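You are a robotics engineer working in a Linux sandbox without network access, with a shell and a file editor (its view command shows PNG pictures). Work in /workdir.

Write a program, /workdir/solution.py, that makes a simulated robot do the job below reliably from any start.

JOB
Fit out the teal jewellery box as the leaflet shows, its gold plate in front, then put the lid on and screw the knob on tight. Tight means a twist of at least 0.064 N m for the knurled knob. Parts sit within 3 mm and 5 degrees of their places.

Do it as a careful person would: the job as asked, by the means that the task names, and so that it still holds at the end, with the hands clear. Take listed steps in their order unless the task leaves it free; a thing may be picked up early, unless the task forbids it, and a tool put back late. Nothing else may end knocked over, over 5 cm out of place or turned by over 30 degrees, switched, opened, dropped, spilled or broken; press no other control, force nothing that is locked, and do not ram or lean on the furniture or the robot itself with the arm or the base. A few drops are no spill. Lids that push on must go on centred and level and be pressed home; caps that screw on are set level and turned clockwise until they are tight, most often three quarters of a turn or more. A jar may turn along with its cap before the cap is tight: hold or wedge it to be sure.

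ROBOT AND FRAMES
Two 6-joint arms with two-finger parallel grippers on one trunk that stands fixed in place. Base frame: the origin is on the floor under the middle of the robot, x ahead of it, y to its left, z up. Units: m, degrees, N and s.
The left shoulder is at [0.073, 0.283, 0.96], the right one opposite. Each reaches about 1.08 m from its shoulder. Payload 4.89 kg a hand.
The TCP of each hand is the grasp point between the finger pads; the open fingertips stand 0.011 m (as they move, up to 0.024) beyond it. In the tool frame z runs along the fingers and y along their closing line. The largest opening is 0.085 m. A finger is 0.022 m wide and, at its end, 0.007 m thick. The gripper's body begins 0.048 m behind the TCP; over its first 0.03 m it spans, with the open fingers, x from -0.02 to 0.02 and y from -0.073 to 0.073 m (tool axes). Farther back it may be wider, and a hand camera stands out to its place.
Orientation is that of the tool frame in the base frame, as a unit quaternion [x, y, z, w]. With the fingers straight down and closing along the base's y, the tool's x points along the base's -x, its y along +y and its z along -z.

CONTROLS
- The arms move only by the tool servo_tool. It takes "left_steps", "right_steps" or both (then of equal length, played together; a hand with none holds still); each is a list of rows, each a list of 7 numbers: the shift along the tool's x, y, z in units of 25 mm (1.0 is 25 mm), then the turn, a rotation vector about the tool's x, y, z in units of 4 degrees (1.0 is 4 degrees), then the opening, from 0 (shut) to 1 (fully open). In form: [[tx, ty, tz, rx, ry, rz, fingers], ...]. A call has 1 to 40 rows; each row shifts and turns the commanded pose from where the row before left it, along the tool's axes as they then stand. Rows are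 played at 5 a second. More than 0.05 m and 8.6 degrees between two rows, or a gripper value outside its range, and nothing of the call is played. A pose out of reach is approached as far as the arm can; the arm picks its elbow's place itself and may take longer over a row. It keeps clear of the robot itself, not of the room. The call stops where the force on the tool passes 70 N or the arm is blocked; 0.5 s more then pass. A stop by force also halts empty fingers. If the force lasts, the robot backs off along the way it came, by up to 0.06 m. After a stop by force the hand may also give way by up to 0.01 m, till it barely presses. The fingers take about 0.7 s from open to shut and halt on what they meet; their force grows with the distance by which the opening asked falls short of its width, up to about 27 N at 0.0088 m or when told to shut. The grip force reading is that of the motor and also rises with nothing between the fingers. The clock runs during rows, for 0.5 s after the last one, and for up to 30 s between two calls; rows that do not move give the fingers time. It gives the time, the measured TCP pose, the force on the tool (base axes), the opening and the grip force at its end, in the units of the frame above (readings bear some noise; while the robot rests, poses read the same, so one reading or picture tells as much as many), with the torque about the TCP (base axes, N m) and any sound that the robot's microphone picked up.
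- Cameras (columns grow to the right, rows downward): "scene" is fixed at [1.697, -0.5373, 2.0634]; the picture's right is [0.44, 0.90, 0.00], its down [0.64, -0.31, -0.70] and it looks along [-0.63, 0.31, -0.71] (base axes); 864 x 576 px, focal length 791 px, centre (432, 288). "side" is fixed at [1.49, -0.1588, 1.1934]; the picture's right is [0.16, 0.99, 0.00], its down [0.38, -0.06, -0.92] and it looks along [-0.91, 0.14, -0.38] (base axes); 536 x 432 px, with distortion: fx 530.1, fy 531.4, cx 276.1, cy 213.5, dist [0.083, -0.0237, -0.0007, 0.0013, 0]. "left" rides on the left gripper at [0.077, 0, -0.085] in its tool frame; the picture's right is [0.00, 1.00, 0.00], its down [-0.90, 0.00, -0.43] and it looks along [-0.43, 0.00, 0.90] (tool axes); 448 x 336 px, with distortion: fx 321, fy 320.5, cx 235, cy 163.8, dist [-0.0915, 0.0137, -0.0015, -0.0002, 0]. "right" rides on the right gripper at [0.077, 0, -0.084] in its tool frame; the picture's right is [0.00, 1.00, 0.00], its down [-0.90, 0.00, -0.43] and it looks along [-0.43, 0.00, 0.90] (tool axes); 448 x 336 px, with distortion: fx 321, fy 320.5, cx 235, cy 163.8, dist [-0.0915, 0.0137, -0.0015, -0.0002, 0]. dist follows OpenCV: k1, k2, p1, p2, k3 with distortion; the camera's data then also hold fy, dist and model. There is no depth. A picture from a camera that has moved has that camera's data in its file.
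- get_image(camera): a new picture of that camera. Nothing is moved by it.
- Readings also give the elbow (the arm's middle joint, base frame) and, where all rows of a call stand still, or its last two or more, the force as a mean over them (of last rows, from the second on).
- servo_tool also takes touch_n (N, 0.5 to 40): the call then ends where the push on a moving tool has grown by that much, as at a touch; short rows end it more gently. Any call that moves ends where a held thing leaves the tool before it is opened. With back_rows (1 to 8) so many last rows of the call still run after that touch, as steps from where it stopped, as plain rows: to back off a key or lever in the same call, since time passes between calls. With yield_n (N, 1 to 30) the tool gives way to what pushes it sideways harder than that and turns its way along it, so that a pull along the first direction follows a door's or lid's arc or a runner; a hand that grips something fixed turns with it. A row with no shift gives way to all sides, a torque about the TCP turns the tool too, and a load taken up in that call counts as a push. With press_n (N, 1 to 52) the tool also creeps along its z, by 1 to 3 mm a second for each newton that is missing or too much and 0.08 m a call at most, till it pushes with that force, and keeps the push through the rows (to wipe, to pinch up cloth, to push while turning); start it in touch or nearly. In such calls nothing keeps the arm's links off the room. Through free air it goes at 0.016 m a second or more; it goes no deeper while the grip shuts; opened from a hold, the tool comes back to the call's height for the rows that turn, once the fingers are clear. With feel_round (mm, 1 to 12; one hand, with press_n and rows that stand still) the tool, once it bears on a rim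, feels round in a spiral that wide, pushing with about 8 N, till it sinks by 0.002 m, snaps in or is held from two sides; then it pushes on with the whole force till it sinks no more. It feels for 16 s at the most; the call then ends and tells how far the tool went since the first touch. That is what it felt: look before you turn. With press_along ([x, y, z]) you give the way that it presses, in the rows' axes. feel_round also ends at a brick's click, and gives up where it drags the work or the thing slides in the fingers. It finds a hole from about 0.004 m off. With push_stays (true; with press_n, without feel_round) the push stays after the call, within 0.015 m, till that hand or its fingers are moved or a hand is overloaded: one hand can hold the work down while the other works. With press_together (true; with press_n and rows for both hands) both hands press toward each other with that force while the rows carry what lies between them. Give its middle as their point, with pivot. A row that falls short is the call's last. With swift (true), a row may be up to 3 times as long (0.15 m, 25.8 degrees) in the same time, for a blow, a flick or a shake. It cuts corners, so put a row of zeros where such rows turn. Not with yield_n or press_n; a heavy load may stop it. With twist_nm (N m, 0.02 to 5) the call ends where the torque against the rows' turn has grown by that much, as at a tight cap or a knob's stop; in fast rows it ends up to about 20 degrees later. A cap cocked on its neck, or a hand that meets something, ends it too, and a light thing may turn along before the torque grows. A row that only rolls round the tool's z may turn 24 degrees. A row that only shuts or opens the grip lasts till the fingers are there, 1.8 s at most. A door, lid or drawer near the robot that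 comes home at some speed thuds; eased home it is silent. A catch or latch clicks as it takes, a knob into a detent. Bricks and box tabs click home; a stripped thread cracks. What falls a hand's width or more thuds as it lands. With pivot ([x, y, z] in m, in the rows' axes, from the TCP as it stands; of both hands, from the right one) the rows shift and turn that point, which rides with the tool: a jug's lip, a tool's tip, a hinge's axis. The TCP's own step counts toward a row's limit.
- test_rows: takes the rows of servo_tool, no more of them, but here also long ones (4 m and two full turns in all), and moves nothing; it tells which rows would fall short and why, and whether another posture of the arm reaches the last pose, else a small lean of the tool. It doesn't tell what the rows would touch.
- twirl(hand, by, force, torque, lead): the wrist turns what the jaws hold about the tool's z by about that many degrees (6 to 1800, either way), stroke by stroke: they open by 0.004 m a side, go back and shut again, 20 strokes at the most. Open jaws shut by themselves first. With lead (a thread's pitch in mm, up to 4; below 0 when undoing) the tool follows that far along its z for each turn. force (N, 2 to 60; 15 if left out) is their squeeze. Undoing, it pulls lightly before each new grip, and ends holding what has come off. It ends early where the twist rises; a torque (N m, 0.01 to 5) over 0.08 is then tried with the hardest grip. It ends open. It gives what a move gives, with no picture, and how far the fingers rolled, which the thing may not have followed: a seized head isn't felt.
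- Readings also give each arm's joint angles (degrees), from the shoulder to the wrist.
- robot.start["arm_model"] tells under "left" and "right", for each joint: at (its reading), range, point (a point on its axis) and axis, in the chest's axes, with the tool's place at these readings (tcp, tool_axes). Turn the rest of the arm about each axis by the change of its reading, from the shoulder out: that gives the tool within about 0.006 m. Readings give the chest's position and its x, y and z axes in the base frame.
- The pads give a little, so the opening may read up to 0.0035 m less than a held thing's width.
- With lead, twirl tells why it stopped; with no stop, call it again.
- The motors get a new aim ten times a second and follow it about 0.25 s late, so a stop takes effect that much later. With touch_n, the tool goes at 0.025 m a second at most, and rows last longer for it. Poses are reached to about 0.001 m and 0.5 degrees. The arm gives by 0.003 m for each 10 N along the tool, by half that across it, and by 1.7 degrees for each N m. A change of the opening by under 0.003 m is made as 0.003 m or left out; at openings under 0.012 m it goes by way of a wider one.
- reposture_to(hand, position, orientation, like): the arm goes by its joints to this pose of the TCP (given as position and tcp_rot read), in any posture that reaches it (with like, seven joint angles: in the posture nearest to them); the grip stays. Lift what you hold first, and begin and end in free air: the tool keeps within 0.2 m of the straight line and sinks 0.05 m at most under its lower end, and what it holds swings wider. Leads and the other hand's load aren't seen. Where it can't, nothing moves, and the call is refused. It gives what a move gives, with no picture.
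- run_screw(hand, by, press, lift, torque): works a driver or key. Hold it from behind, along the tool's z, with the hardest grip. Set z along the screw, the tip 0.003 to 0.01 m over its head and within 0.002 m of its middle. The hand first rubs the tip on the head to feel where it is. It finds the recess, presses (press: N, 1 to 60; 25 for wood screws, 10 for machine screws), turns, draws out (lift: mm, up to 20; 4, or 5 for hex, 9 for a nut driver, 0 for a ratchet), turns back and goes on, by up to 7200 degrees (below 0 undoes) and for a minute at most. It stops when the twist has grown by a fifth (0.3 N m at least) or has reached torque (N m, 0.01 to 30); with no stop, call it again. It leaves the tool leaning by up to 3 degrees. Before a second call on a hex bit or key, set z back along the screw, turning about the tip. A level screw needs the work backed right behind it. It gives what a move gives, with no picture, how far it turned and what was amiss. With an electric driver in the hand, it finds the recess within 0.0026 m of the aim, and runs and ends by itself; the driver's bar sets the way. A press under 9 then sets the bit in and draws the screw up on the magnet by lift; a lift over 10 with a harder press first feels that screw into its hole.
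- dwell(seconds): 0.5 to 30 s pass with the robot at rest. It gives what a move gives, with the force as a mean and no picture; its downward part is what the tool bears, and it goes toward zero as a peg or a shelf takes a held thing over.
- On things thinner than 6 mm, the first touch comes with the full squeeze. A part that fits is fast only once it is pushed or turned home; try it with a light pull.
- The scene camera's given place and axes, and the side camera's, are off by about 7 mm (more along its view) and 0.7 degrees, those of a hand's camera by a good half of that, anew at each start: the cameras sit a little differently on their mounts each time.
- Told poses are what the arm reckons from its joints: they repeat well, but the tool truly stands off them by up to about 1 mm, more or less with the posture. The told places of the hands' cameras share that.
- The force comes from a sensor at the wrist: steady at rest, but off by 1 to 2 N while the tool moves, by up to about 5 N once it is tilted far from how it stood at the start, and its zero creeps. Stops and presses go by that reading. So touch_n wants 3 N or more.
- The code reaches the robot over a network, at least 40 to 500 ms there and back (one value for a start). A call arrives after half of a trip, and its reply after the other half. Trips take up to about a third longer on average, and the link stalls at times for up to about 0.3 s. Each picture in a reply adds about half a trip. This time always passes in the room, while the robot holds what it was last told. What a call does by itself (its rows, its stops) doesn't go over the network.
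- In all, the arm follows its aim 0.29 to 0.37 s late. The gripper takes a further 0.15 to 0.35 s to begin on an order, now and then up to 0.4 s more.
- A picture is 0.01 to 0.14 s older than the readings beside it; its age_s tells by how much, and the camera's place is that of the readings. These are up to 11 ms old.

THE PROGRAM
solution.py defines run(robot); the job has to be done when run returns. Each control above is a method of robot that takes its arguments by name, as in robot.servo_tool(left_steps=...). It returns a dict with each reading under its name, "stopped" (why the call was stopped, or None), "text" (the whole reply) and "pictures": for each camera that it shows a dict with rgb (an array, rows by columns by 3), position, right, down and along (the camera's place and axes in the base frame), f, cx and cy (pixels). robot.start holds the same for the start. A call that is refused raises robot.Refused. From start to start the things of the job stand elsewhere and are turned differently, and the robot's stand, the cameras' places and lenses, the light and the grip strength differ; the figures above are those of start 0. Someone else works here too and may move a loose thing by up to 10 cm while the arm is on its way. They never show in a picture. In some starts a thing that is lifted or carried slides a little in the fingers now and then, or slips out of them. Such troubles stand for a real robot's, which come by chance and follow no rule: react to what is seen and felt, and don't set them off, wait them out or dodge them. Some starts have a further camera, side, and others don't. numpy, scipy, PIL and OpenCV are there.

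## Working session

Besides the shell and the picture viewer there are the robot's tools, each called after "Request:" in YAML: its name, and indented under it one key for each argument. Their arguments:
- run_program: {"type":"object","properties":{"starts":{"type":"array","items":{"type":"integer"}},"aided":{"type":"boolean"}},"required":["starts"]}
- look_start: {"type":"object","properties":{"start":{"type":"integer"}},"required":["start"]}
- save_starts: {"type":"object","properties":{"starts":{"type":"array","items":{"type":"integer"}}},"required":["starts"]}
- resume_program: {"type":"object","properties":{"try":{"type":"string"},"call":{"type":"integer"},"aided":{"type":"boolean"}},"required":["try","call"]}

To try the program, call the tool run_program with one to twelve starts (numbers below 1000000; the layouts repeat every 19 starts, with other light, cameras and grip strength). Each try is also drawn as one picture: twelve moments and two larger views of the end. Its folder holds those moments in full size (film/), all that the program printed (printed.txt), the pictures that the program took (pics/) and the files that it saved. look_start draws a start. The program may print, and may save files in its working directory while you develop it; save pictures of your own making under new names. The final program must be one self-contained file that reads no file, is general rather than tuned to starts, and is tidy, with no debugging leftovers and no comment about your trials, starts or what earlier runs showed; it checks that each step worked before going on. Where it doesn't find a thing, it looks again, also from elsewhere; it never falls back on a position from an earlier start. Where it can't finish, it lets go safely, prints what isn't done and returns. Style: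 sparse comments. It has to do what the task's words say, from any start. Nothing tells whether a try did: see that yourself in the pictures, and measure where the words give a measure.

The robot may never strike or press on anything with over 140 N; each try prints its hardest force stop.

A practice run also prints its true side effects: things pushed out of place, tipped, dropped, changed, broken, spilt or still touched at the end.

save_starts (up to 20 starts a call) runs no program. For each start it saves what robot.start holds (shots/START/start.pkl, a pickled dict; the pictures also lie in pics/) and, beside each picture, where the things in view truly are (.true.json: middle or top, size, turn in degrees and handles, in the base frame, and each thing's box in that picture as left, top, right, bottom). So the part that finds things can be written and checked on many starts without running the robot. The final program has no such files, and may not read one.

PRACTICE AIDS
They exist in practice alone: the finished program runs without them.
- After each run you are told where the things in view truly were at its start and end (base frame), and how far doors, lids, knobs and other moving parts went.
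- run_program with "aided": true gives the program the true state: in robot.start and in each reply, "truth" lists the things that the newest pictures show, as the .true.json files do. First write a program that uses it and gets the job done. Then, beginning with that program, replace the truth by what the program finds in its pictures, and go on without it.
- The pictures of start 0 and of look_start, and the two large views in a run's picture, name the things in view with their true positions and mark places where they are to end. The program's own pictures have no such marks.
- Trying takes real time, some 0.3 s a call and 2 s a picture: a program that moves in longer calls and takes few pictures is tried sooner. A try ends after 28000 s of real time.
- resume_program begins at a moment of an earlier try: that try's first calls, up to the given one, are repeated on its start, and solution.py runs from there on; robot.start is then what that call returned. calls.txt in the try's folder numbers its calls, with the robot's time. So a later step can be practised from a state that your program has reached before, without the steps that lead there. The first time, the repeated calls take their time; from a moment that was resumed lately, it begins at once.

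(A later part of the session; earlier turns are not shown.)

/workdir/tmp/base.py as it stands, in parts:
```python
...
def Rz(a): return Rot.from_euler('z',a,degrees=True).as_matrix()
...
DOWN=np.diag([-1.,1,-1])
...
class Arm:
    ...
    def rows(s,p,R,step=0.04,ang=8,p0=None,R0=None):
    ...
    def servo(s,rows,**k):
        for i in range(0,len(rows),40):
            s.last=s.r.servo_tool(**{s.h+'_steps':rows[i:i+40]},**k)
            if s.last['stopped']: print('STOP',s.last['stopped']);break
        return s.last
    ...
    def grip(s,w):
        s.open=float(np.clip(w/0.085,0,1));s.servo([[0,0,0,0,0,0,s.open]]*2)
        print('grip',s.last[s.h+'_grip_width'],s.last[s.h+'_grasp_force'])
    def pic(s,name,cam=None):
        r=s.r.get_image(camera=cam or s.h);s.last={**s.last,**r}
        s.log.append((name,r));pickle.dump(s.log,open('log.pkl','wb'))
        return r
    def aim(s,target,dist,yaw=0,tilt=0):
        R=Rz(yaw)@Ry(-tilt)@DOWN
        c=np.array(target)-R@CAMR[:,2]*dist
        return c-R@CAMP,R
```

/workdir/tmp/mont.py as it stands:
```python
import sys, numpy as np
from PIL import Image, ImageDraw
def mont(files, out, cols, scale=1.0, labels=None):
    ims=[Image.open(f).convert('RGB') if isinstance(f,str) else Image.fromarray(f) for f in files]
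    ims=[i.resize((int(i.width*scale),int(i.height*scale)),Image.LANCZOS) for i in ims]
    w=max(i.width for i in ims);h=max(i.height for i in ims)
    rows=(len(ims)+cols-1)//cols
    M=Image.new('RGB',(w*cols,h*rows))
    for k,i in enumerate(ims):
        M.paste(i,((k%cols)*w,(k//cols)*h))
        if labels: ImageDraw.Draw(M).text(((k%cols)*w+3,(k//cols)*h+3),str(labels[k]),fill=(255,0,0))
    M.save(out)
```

```bash
cd /workdir; ls runs/002_start0 runs/002_start0/pics | head -70; head -c 5500 runs/002_start0/printed.txt | tail -c 3300; python3 - <<'E'
import sys,pickle; sys.path.insert(0,'tmp')
from mont import mont
L=pickle.load(open('runs/002_start0/log.pkl','rb'))
mont([r['pictures']['right']['rgb'] for n,r in L[:6]],'tmp/a.png',2,2.0,[n for n,r in L])
mont([r['pictures']['right']['rgb'] for n,r in L[6:12]],'tmp/b.png',2,2.0,[n for n,r in L[6:]])
mont([r['pictures']['right']['rgb'] for n,r in L[12:]],'tmp/c.png',2,2.0,[n for n,r in L[12:]])
E
```

```text
runs/002_start0:
calls.txt
film
film.png
log.pkl
pics
printed.txt
solution.py

runs/002_start0/pics:
000_left.json
000_left.png
000_right.json
000_right.png
000_scene.json
000_scene.png
000_side.json
000_side.png
005_right.json
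005_right.png
011_right.json
011_right.png
013_right.json
013_right.png
018_right.json
018_right.png
021_right.json
021_right.png
023_right.json
023_right.png
028_right.json
028_right.png
033_right.json
033_right.png
038_right.json
038_right.png
040_right.json
040_right.png
042_right.json
042_right.png
047_right.json
047_right.png
053_right.json
053_right.png
058_right.json
058_right.png
063_right.json
063_right.png
[0.07, 0.02, 0.02]
left_grip_width: 0.0852
left_grasp_force: 0.0
left_joint angles: [-5.5, -1.7, 0.0, 100.7, 99.0, 90.1, -5.5]
left_elbow: [0.048, 0.4118, 1.3851]
right_position: [0.6032, 0.0684, 0.8979]
right_tcp_rot: [0.0, 1.0, 0.0, -0.001]
right_ft_force: [-0.3, 0.2, 0.1]
right_mean force: [-0.1, 0.21, 0.22]
right_moment: [-0.02, -0.04, 0.0]
right_grip_width: 0.0852
right_grasp_force: 0.1
right_joint angles: [31.4, 37.6, 0.0, 76.0, 113.5, 90.0, 31.4]
right_elbow: [0.2781, -0.2791, 1.297]
right joints allow a turn about the tool's z of: [140.0, -200.0]
chest position: [0.0, 0.0001, 0.9601]
chest axes: [[1.0, 0.0, 0.0], [0.0, 1.0, 0.0], [0.0, 0.0, 1.0]]
box2 [0.706968 0.068    0.82551 ]
go err mm [-0.1  0.  -0.1] deg [0. 0. 0.] t 8.1 F [0.0, 0.1, 0.1]
go err mm [-0.2  0.1  0.4] deg [-0.11 -0.34  0.  ] t 9.7 F [-0.4, 0.0, -0.1]
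go err mm [ 0.3 -0.3  0.3] deg [0.11 0.23 0.  ] t 11.1 F [0.0, -0.6, 0.4]
box3 [0.633    0.050488 0.87066 ]
go err mm [-0.2  0.1 -0.7] deg [ 0.08 -0.08  0.08] t 14.8 F [0.2, -0.1, 0.1]
rack [0.42242555 0.15254131 0.8456    ]
go err mm [-0.5  0.1  0.4] deg [0. 0. 0.] t 16.3 F [0.2, 0.3, -0.4]
go err mm [ 0.5 -0.3 -0.7] deg [ 0.15 -0.21 -0.21] t 19.3 F [0.1, -0.1, 0.0]
go err mm [-0.4 -0.  -0.1] deg [-0.15  0.21 -0.21] t 20.5 F [-0.3, 0.2, 0.1]
rack2 [0.43109041 0.15468471 0.82754   ]
go err mm [ 0.2  0.5 -0.1] deg [-0.05  0.32  0.31] t 24.2 F [-0.3, -0.1, 0.2]
rack3 [0.4444812  0.12798547 0.83277958]
go err mm [-0.5 -0.3  0.6] deg [ 0.36 -0.19 -0.25] t 26.4 F [-1.6, -0.1, 1.4]
ring [ 0.372968 -0.014     0.82751 ]
go err mm [ 0.8 -0.2 -0.3] deg [-0.45 -0.05  0.19] t 28.1 F [-2.0, -0.5, 1.4]
go err mm [ 0.3  0.9 -0.1] deg [-0.11 -0.23  0.  ] t 31.9 F [0.1, 0.3, -0.6]
go err mm [-0.5 -0.9 -0.2] deg [0. 0. 0.] t 33.3 F [0.0, -0.4, 0.0]
ear [ 0.566968 -0.103     0.82751 ]
go err mm [ 0.4  0.2 -0.1] deg [ 0.   -0.11  0.  ] t 35.0 F [-0.5, 0.0, 0.3]
go err mm [-0.8 -0.4 -0.3] deg [ 0.    0.   -0.11] t 37.2 F [0.5, -0.4, -0.1]
go err mm [-0.5  0.1 -0.2] deg [0.11 0.23 0.46] t 38.6 F [-0.6, -0.3, 0.0]
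knob [ 0.68556 -0.081    0.80045]
go err mm [ 0.2  0.1 -0.2] deg [-0.12 -0.11 -0.  ] t 40.3 F [0.5, -0.1, -0.6]
go err mm [ 0.3  0.  -0.1] deg [ 0.    0.23 -0.11] t 42.1 F [0.5, -0.4, 0.3]
go err mm [ 0.2  0.5 -0. ] deg [ 0.    0.11 -0.11] t 43.5 F [0.0, -0.6, -0.2]
pillow [ 0.77903966 -0.07344942  0.82751   ]
go err mm [-0.8  0.3  0.4] deg [ 0.33 -0.24  0.01] t 45.9 F [0.1, -0.8, 0.4]
pillow2 [ 0.73853339 -0.10743822  0.84177958]
go err mm [ 0.6 -0.3 -0.4] deg [-0.13  0.11  0.15] t 48.0 F [-1.7, -0.3, -1.6]
lid [0.85662161 0.07194437 0.8568795 ]
go err mm [-0.3 -0.1  0.4] deg [-0.04  0.11  0.01] t 49.6 F [-1.3, -0.6, -1.4]
go err mm [-0.5  0.5  0.4] deg [ 0.11  0.11 -0.29] t 51.8 F [-1.9, -0.9, -2.1]
go err mm [ 0.6 -0.   0.4] deg [-0.07 -0.34 -0.04] t 53.0 F [-1.7, -0.2, -2.4]
go err mm [-0.6  0.2  0.4] deg [-0.   -0.16  0.49] t 56.1 F [0.1, -0.9, -0.3]
leaf [0.73898034 0.19587578 0.94204606]
go err mm [ 0.   0.  -0.1] deg [0.   0.16 0.  ] t 57.3 F [0.1, -0.9, 0.0]
go err mm [-1.5  0.7 -0.3] deg [-0.34  0.2   0.07] t 59.7 F [-2.5, -0.4, 2.0]
go err mm [0.9 0.3 0.5] deg [-0.05 -0.33 -0.13] t 61.1 F [-2.5, 0.1, 1.7]
leaf2 [0.53898034 0.19587578 0.94204606]
go err mm [0.  0.1 0.1] deg [0. 0. 0.] t 62.7 F [-2.2, 0.1, 1.9]
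go err mm
```

View /workdir/tmp/a.png

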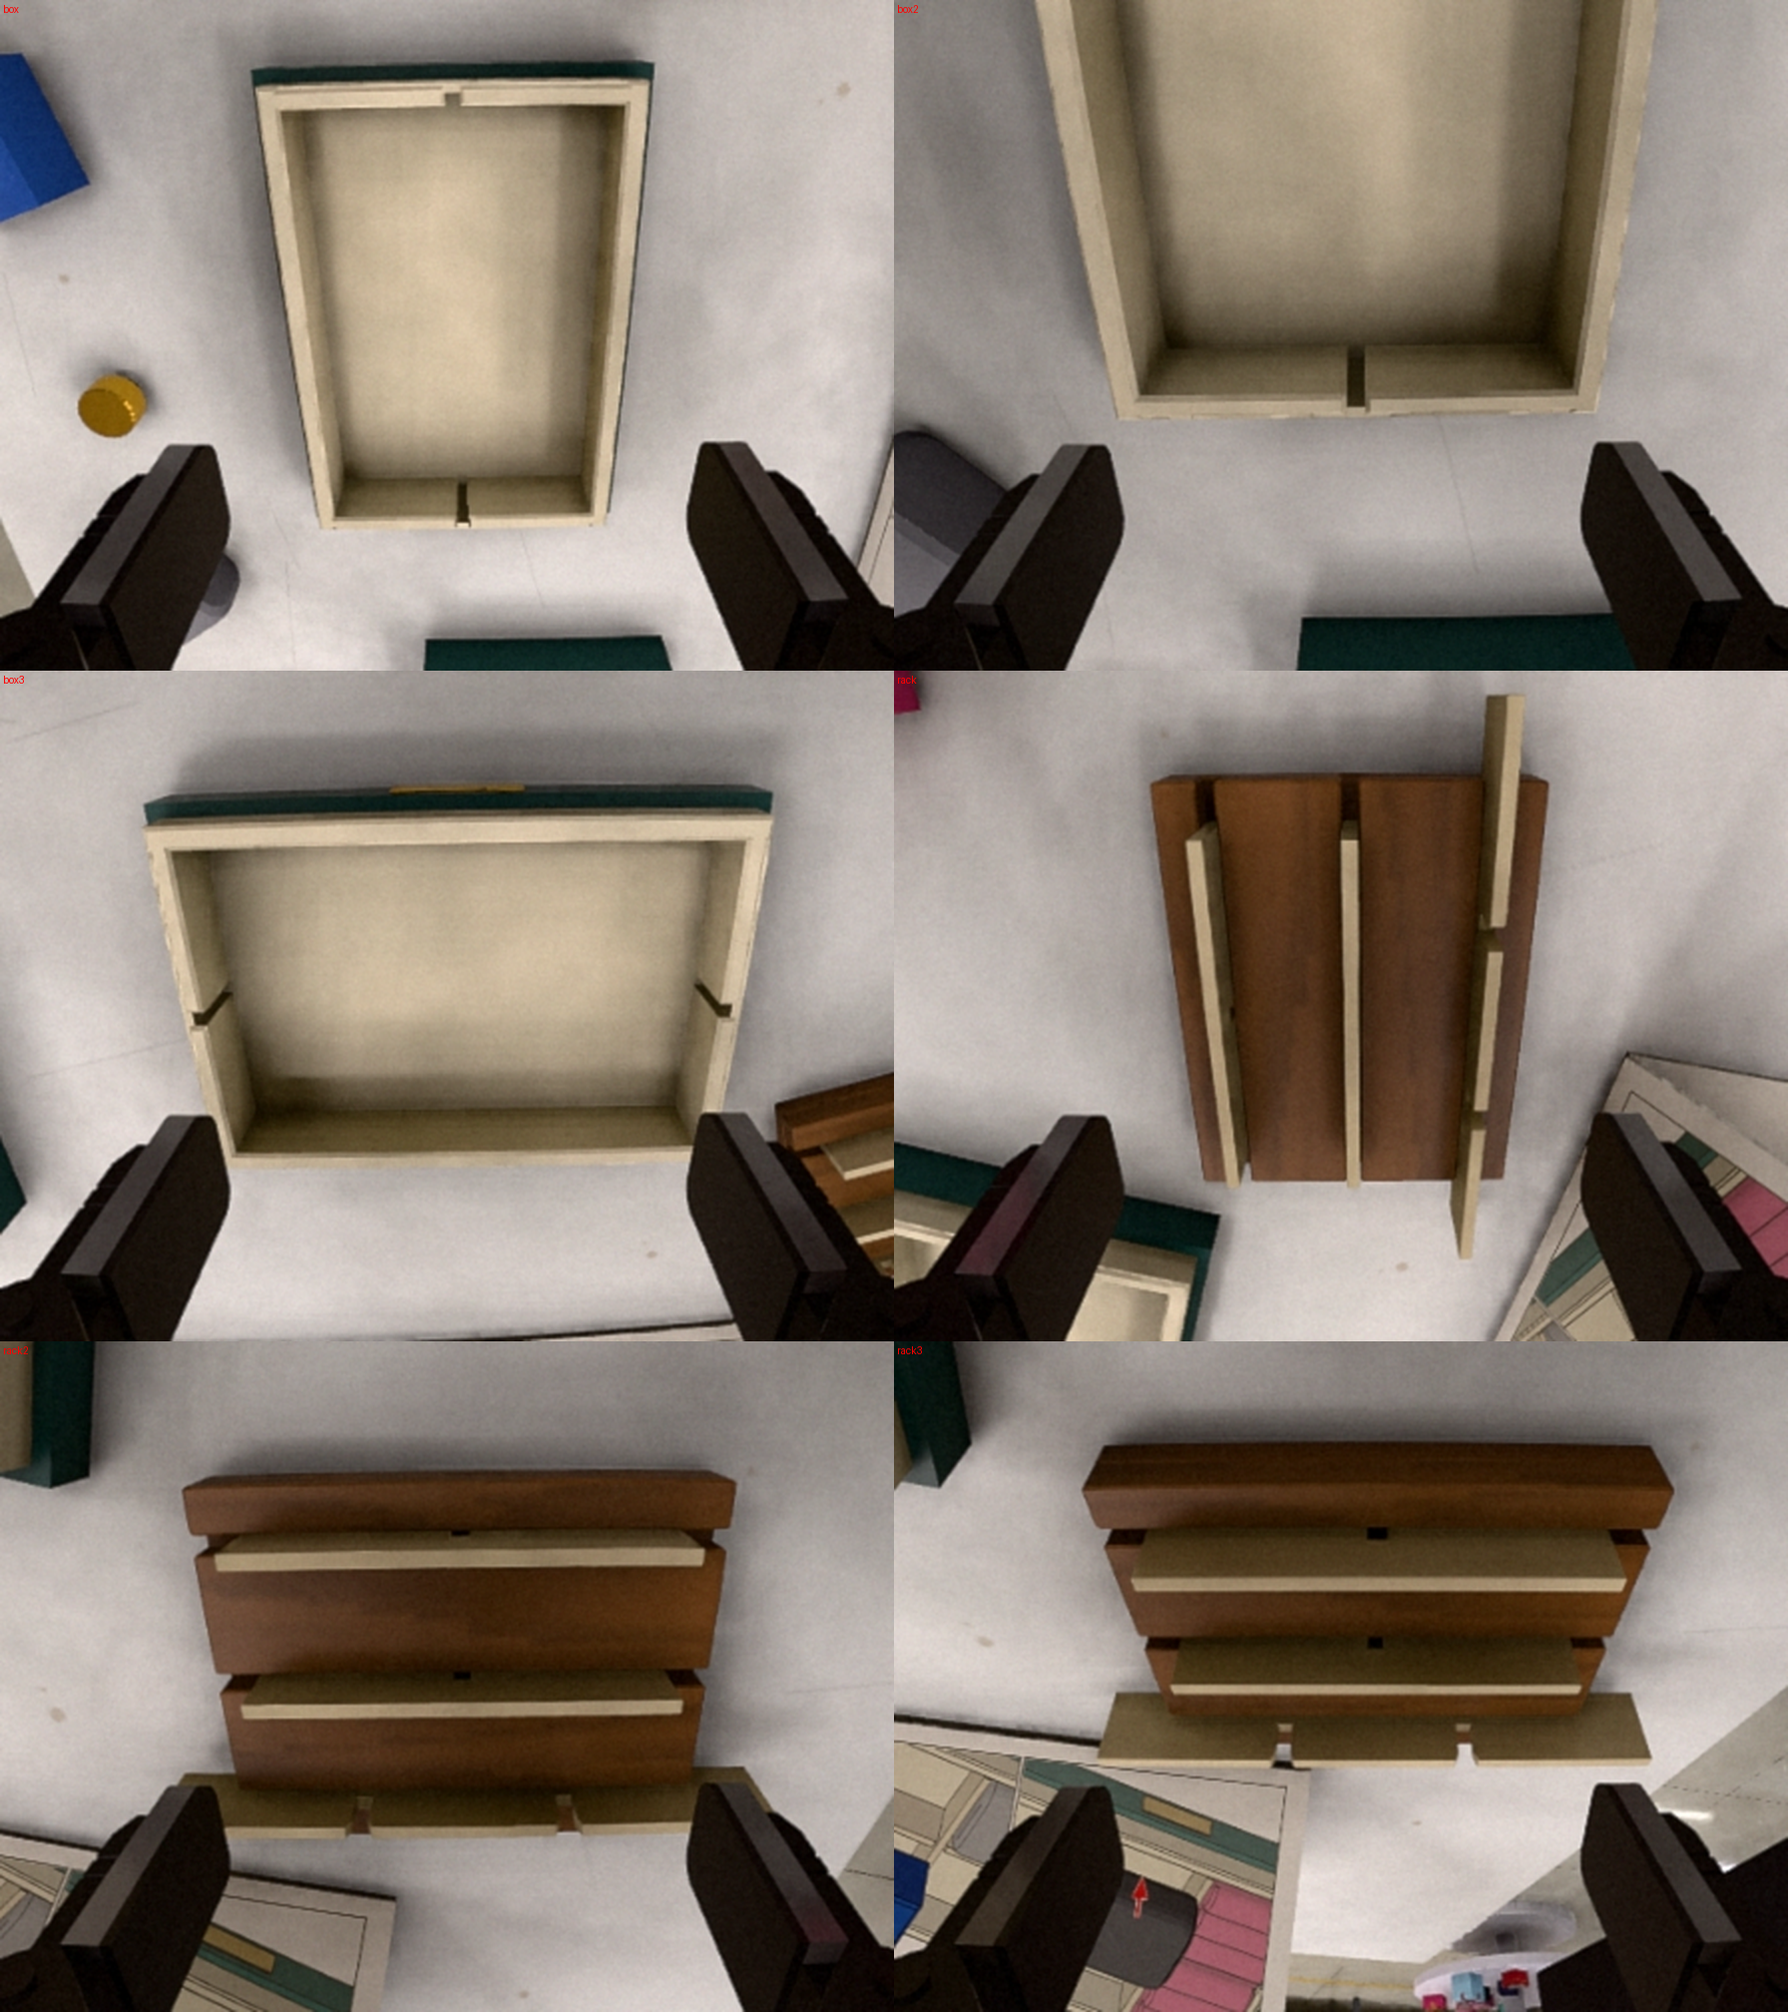

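View /workdir/tmp/b.png

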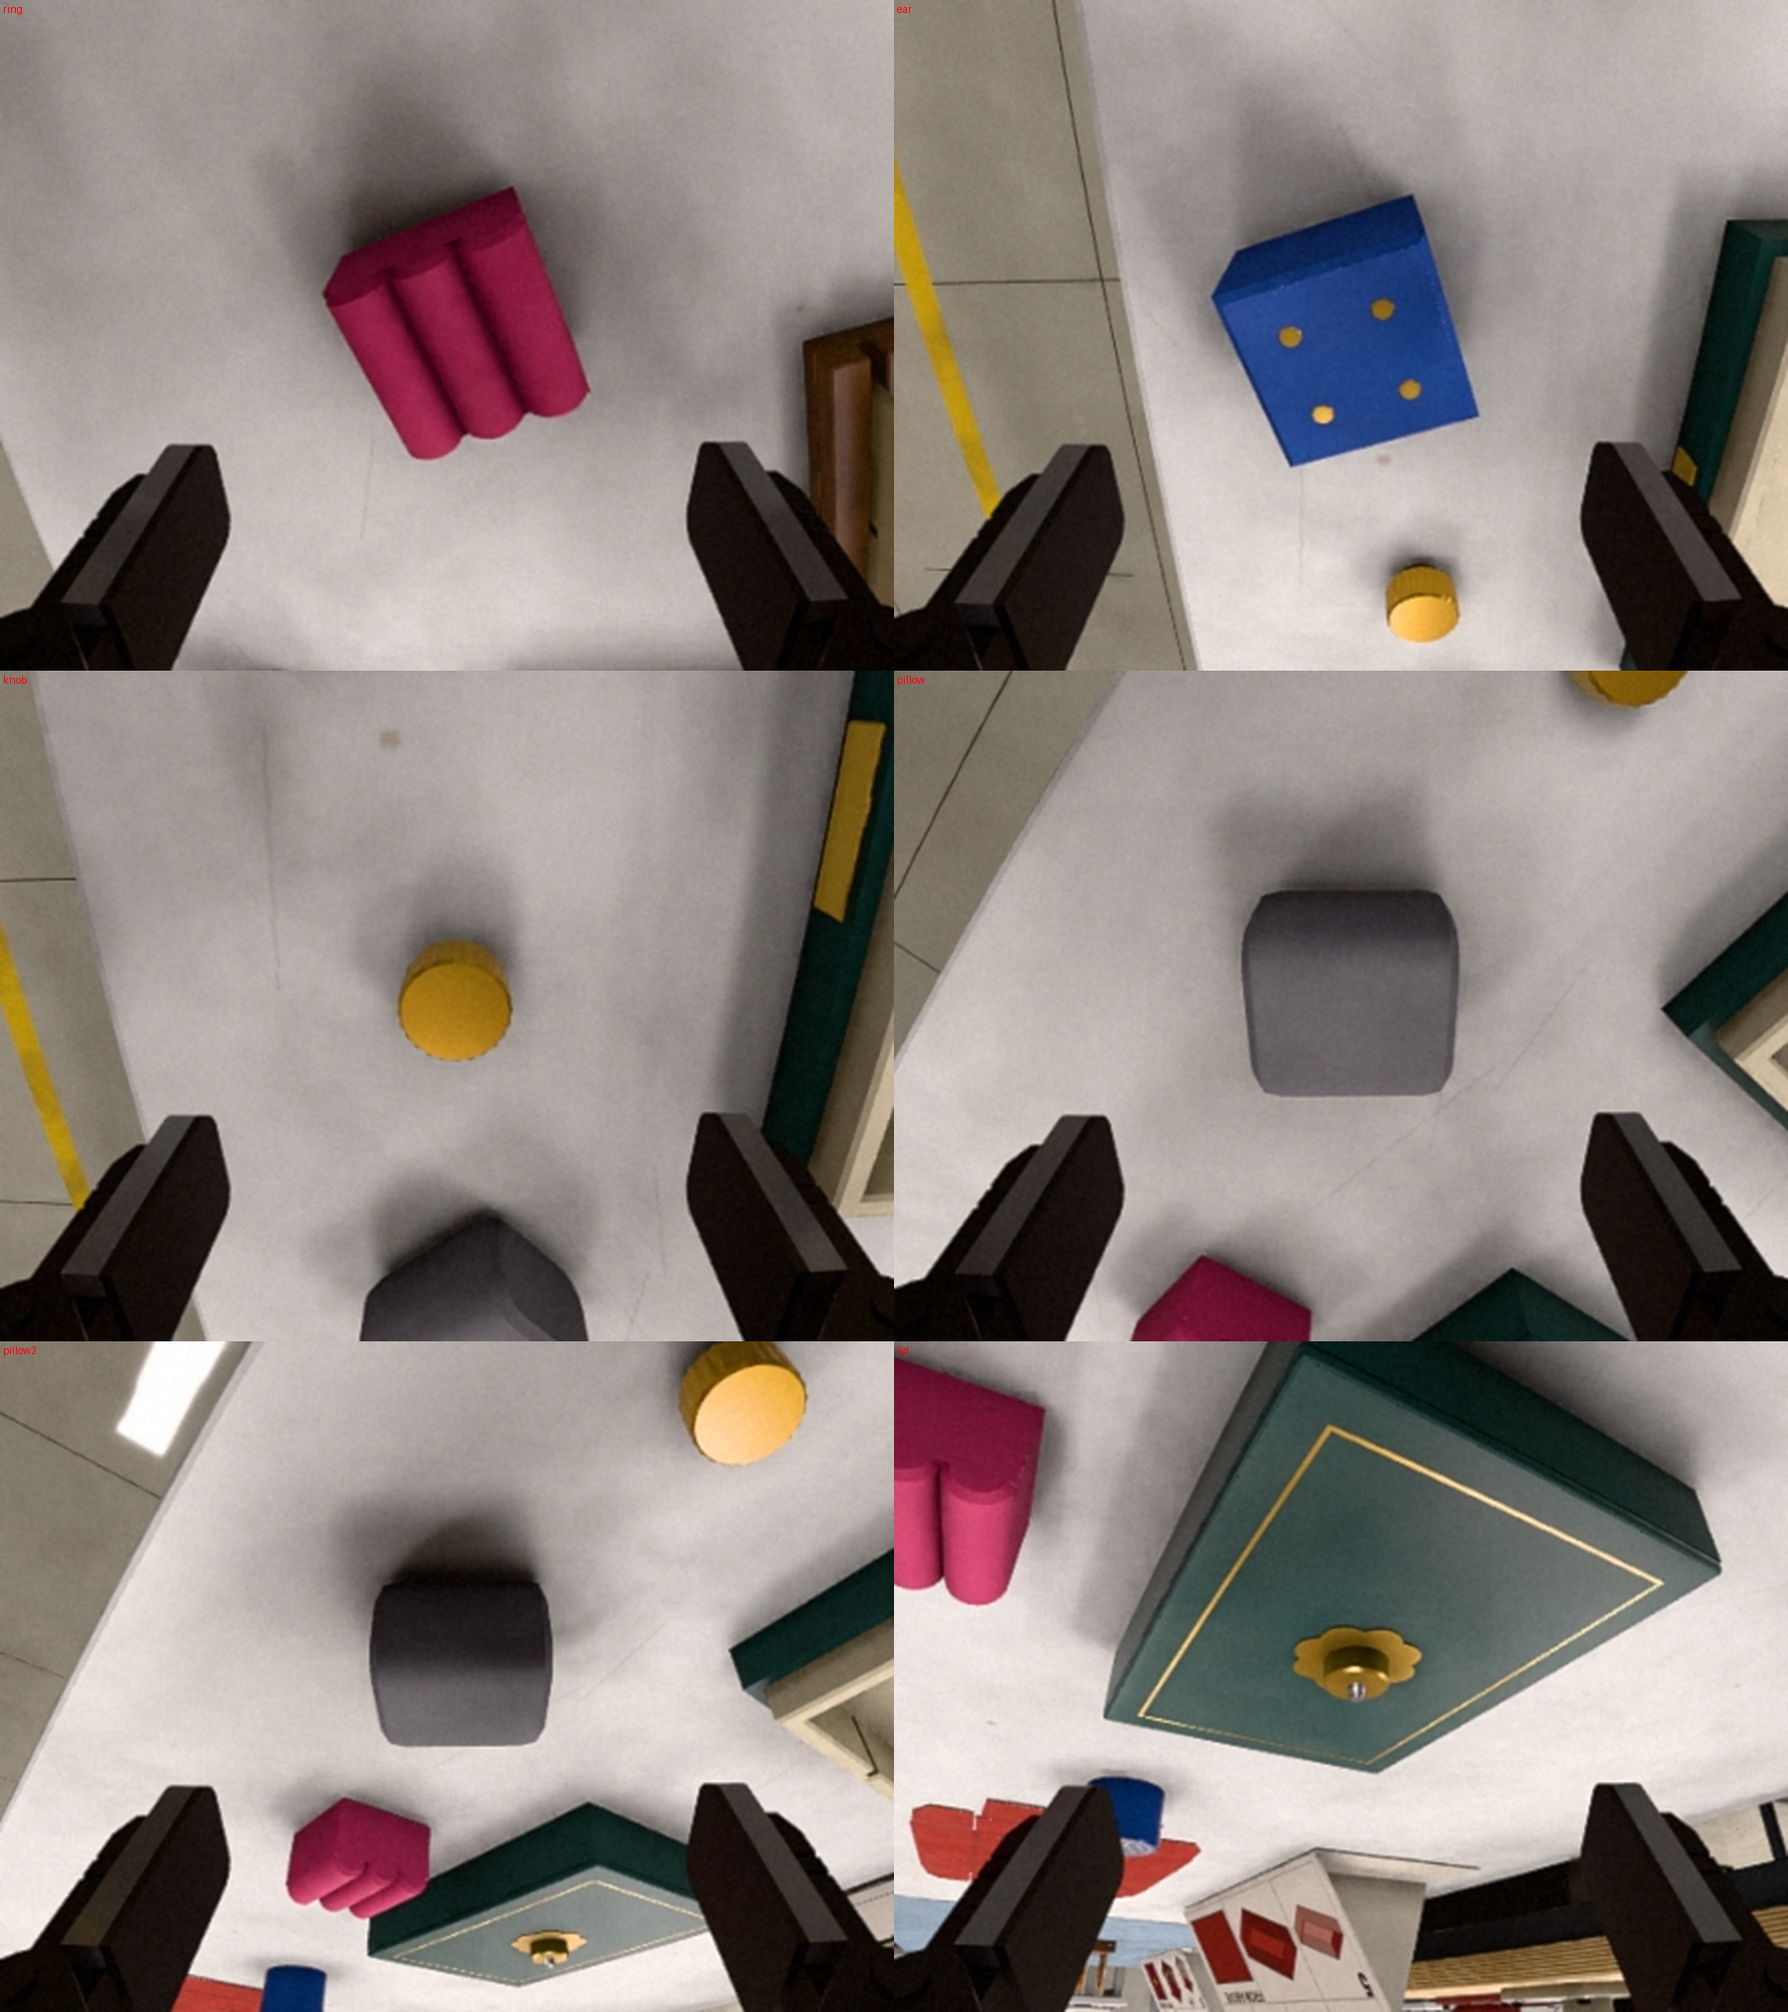

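View /workdir/tmp/c.png

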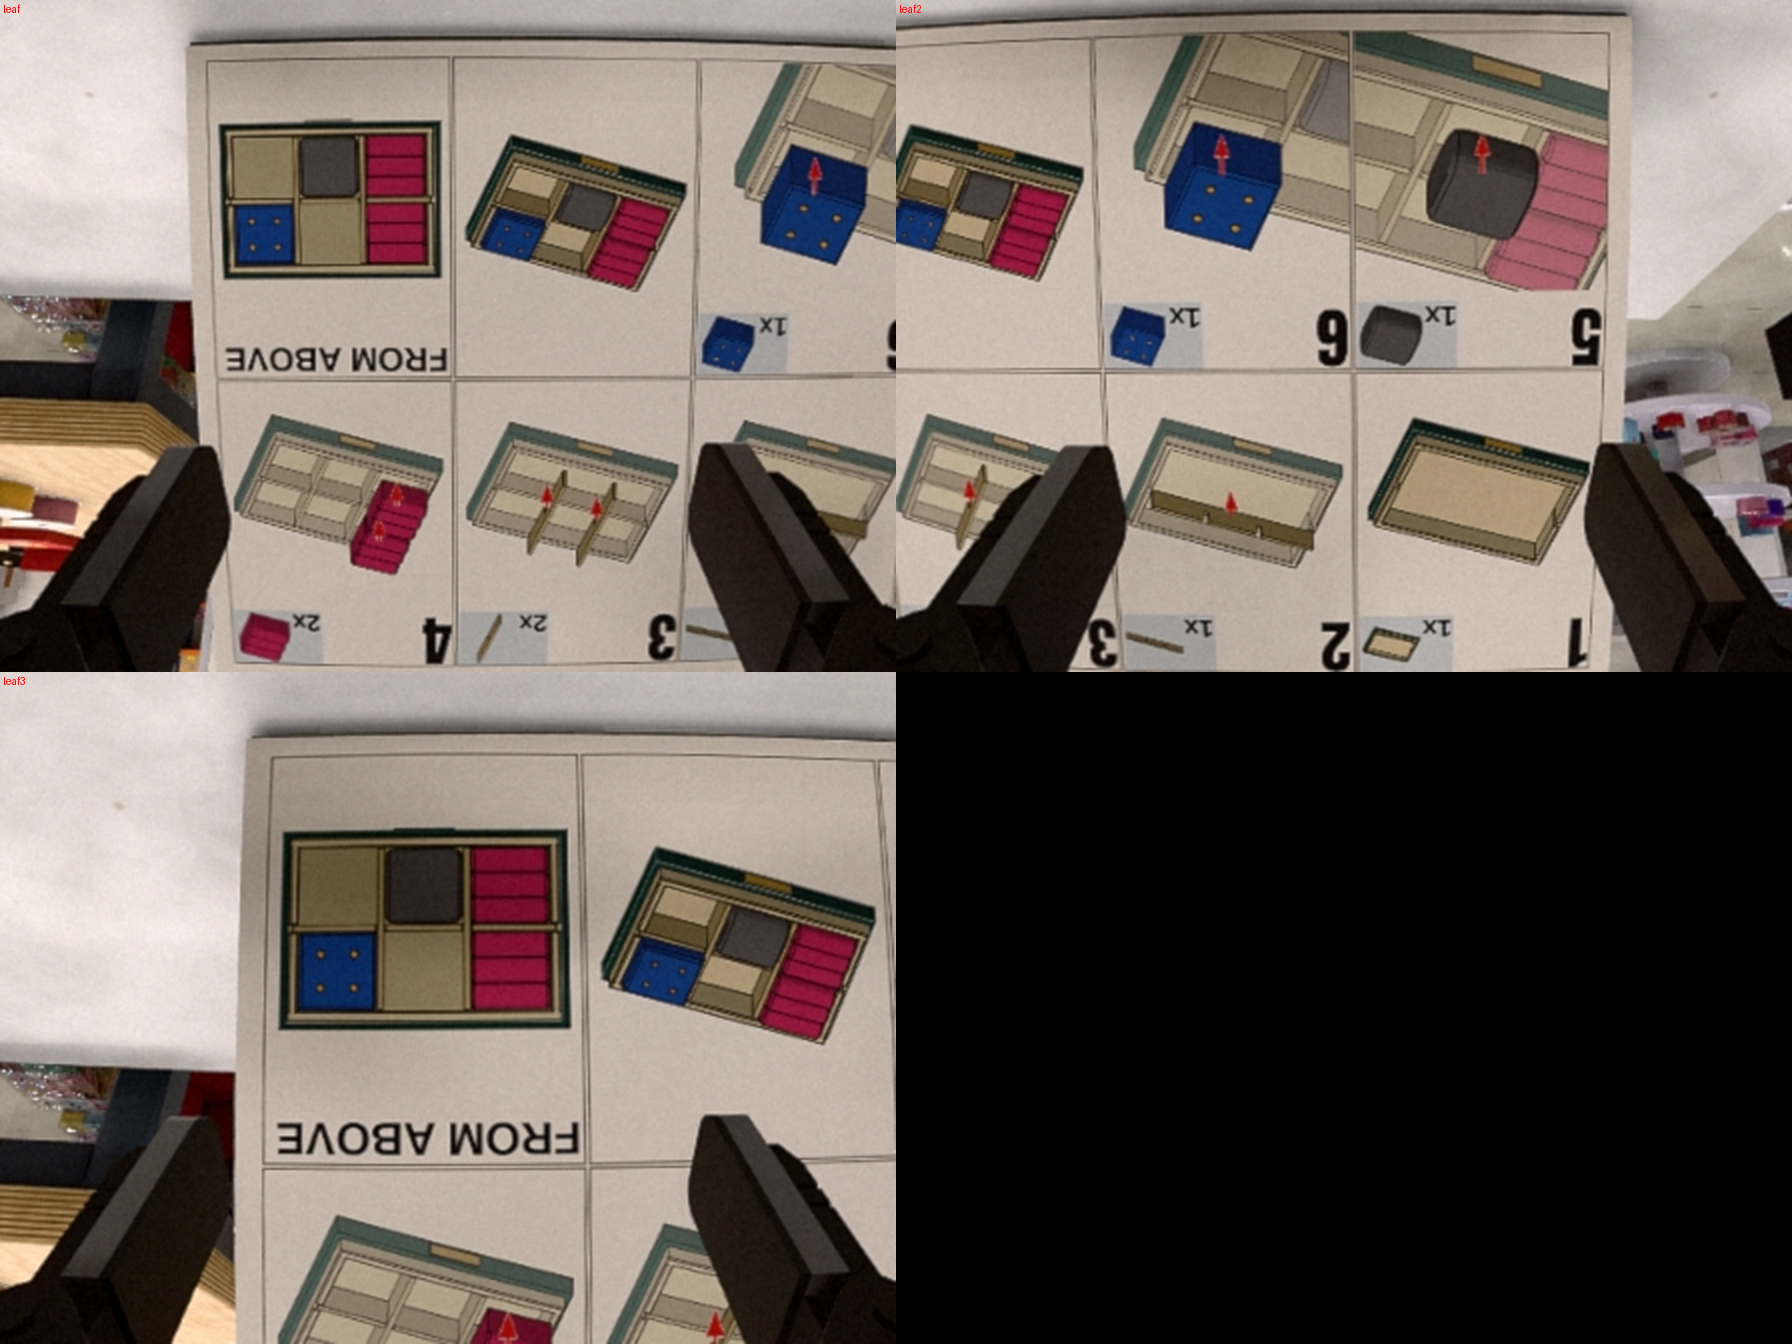

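```bash
cd /workdir; cat tmp/base.py > solution.py; cat >> solution.py <<'E'
class A2(Arm):
    def __init__(s,*a):
        super().__init__(*a);s.cp=s.p;s.cR=s.R
    def go(s,p,R=None,step=0.04,**k):
        p=np.array(p,float);R=s.cR if R is None else R
        s.servo(s.rows(p,R,step,p0=s.cp,R0=s.cR)+[[0,0,0,0,0,0,s.open]],**k)
        s.cp,s.cR=p,R
        print('go err mm',np.round((s.p-p)*1000,1),'deg',np.round(np.degrees(Rot.from_matrix(s.R@R.T).as_rotvec()),2),'t',s.last['time_s'])
def run(robot):
    a=A2(robot);l=A2(robot,'left')
    l.go(l.p+[0,0,0.15]);l.go([0.35,0.6,1.2],DOWN)
    T={}
    for t in robot.start['truth']: T.setdefault(t['name'],[]).append(t)
    c=lambda n,i=0: np.array(T[n][i]['centre'])
    def look(name,t,d,yaw=0,tilt=0):
        p,R=a.aim(t,d,yaw,tilt)
        if np.linalg.norm(p[:2]-a.p[:2])>0.12:
            h=max(p[2],a.p[2],0.87);a.go([*a.cp[:2],h]);a.go([*p[:2],h],R)
        a.go(p,R);r=a.pic(name)
        return r
    b=c('teal jewellery box')
    for x,y in((0.4,0),(0.7,0)):
        a.go([x,y,1.05],DOWN);a.pic('survey')
    a.go([0.6,-0.1,1.05],Rz(90)@DOWN);a.pic('survey')
    for yaw,tilt,d in((0,0,.27),(45,0,.22),(90,0,.22),(135,0,.24),(180,0,.27),(90,25,.22),(45,25,.22),(0,25,.22),(-45,15,.24),(0,-15,.25)):
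        look('box',b,d,yaw,tilt)
    a.go([*b[:2],0.84],DOWN);a.pic('boxlow')
    p=a.cp
    for d in([0.0003,0,0],[0.0006,0,0],[0.0009,0,0],[0.0009,0.0005,0],[0,0,0],[0,0,-0.01],[0,0,-0.02],[0,0,-0.03],[0,0,0]):
        a.go(p+d)
    for d in(0.2,0.4,0.6,0.3,0):
        a.go(p,Rz(d)@DOWN)
    for w in(0.06,0.05,0.025,0.004,0.0):
        a.grip(w);a.pic('fingers%.3f'%w)
    a.grip(0.085)
    k=c('divider rack');y=T['divider rack'][0]['yaw']
    look('rack',k,0.24,y);look('rack',k,0.2,y+90);look('rack',k,0.2,y+90,25);look('rack',k,0.22,y+45)
    for n,i in(('ring pad',0),('earring pad',0),('knurled knob',0),('watch pillow',0),('ring pad',1)):
        t=c(n,i);far=np.hypot(t[0]-0.06,t[1]+0.42)>0.88
        look(n,t,0.19,20,25 if far else 0);look(n,t,0.19,75,25)
    t=c('teal box lid')
    look('lid',t,0.3,30,20);look('lid',t,0.22,10,35);look('lid',t,0.22,60,35)
    a.pic('scene','scene')
    pickle.dump(robot.start,open('start.pkl','wb'))
E
```

```text
(no output)
```

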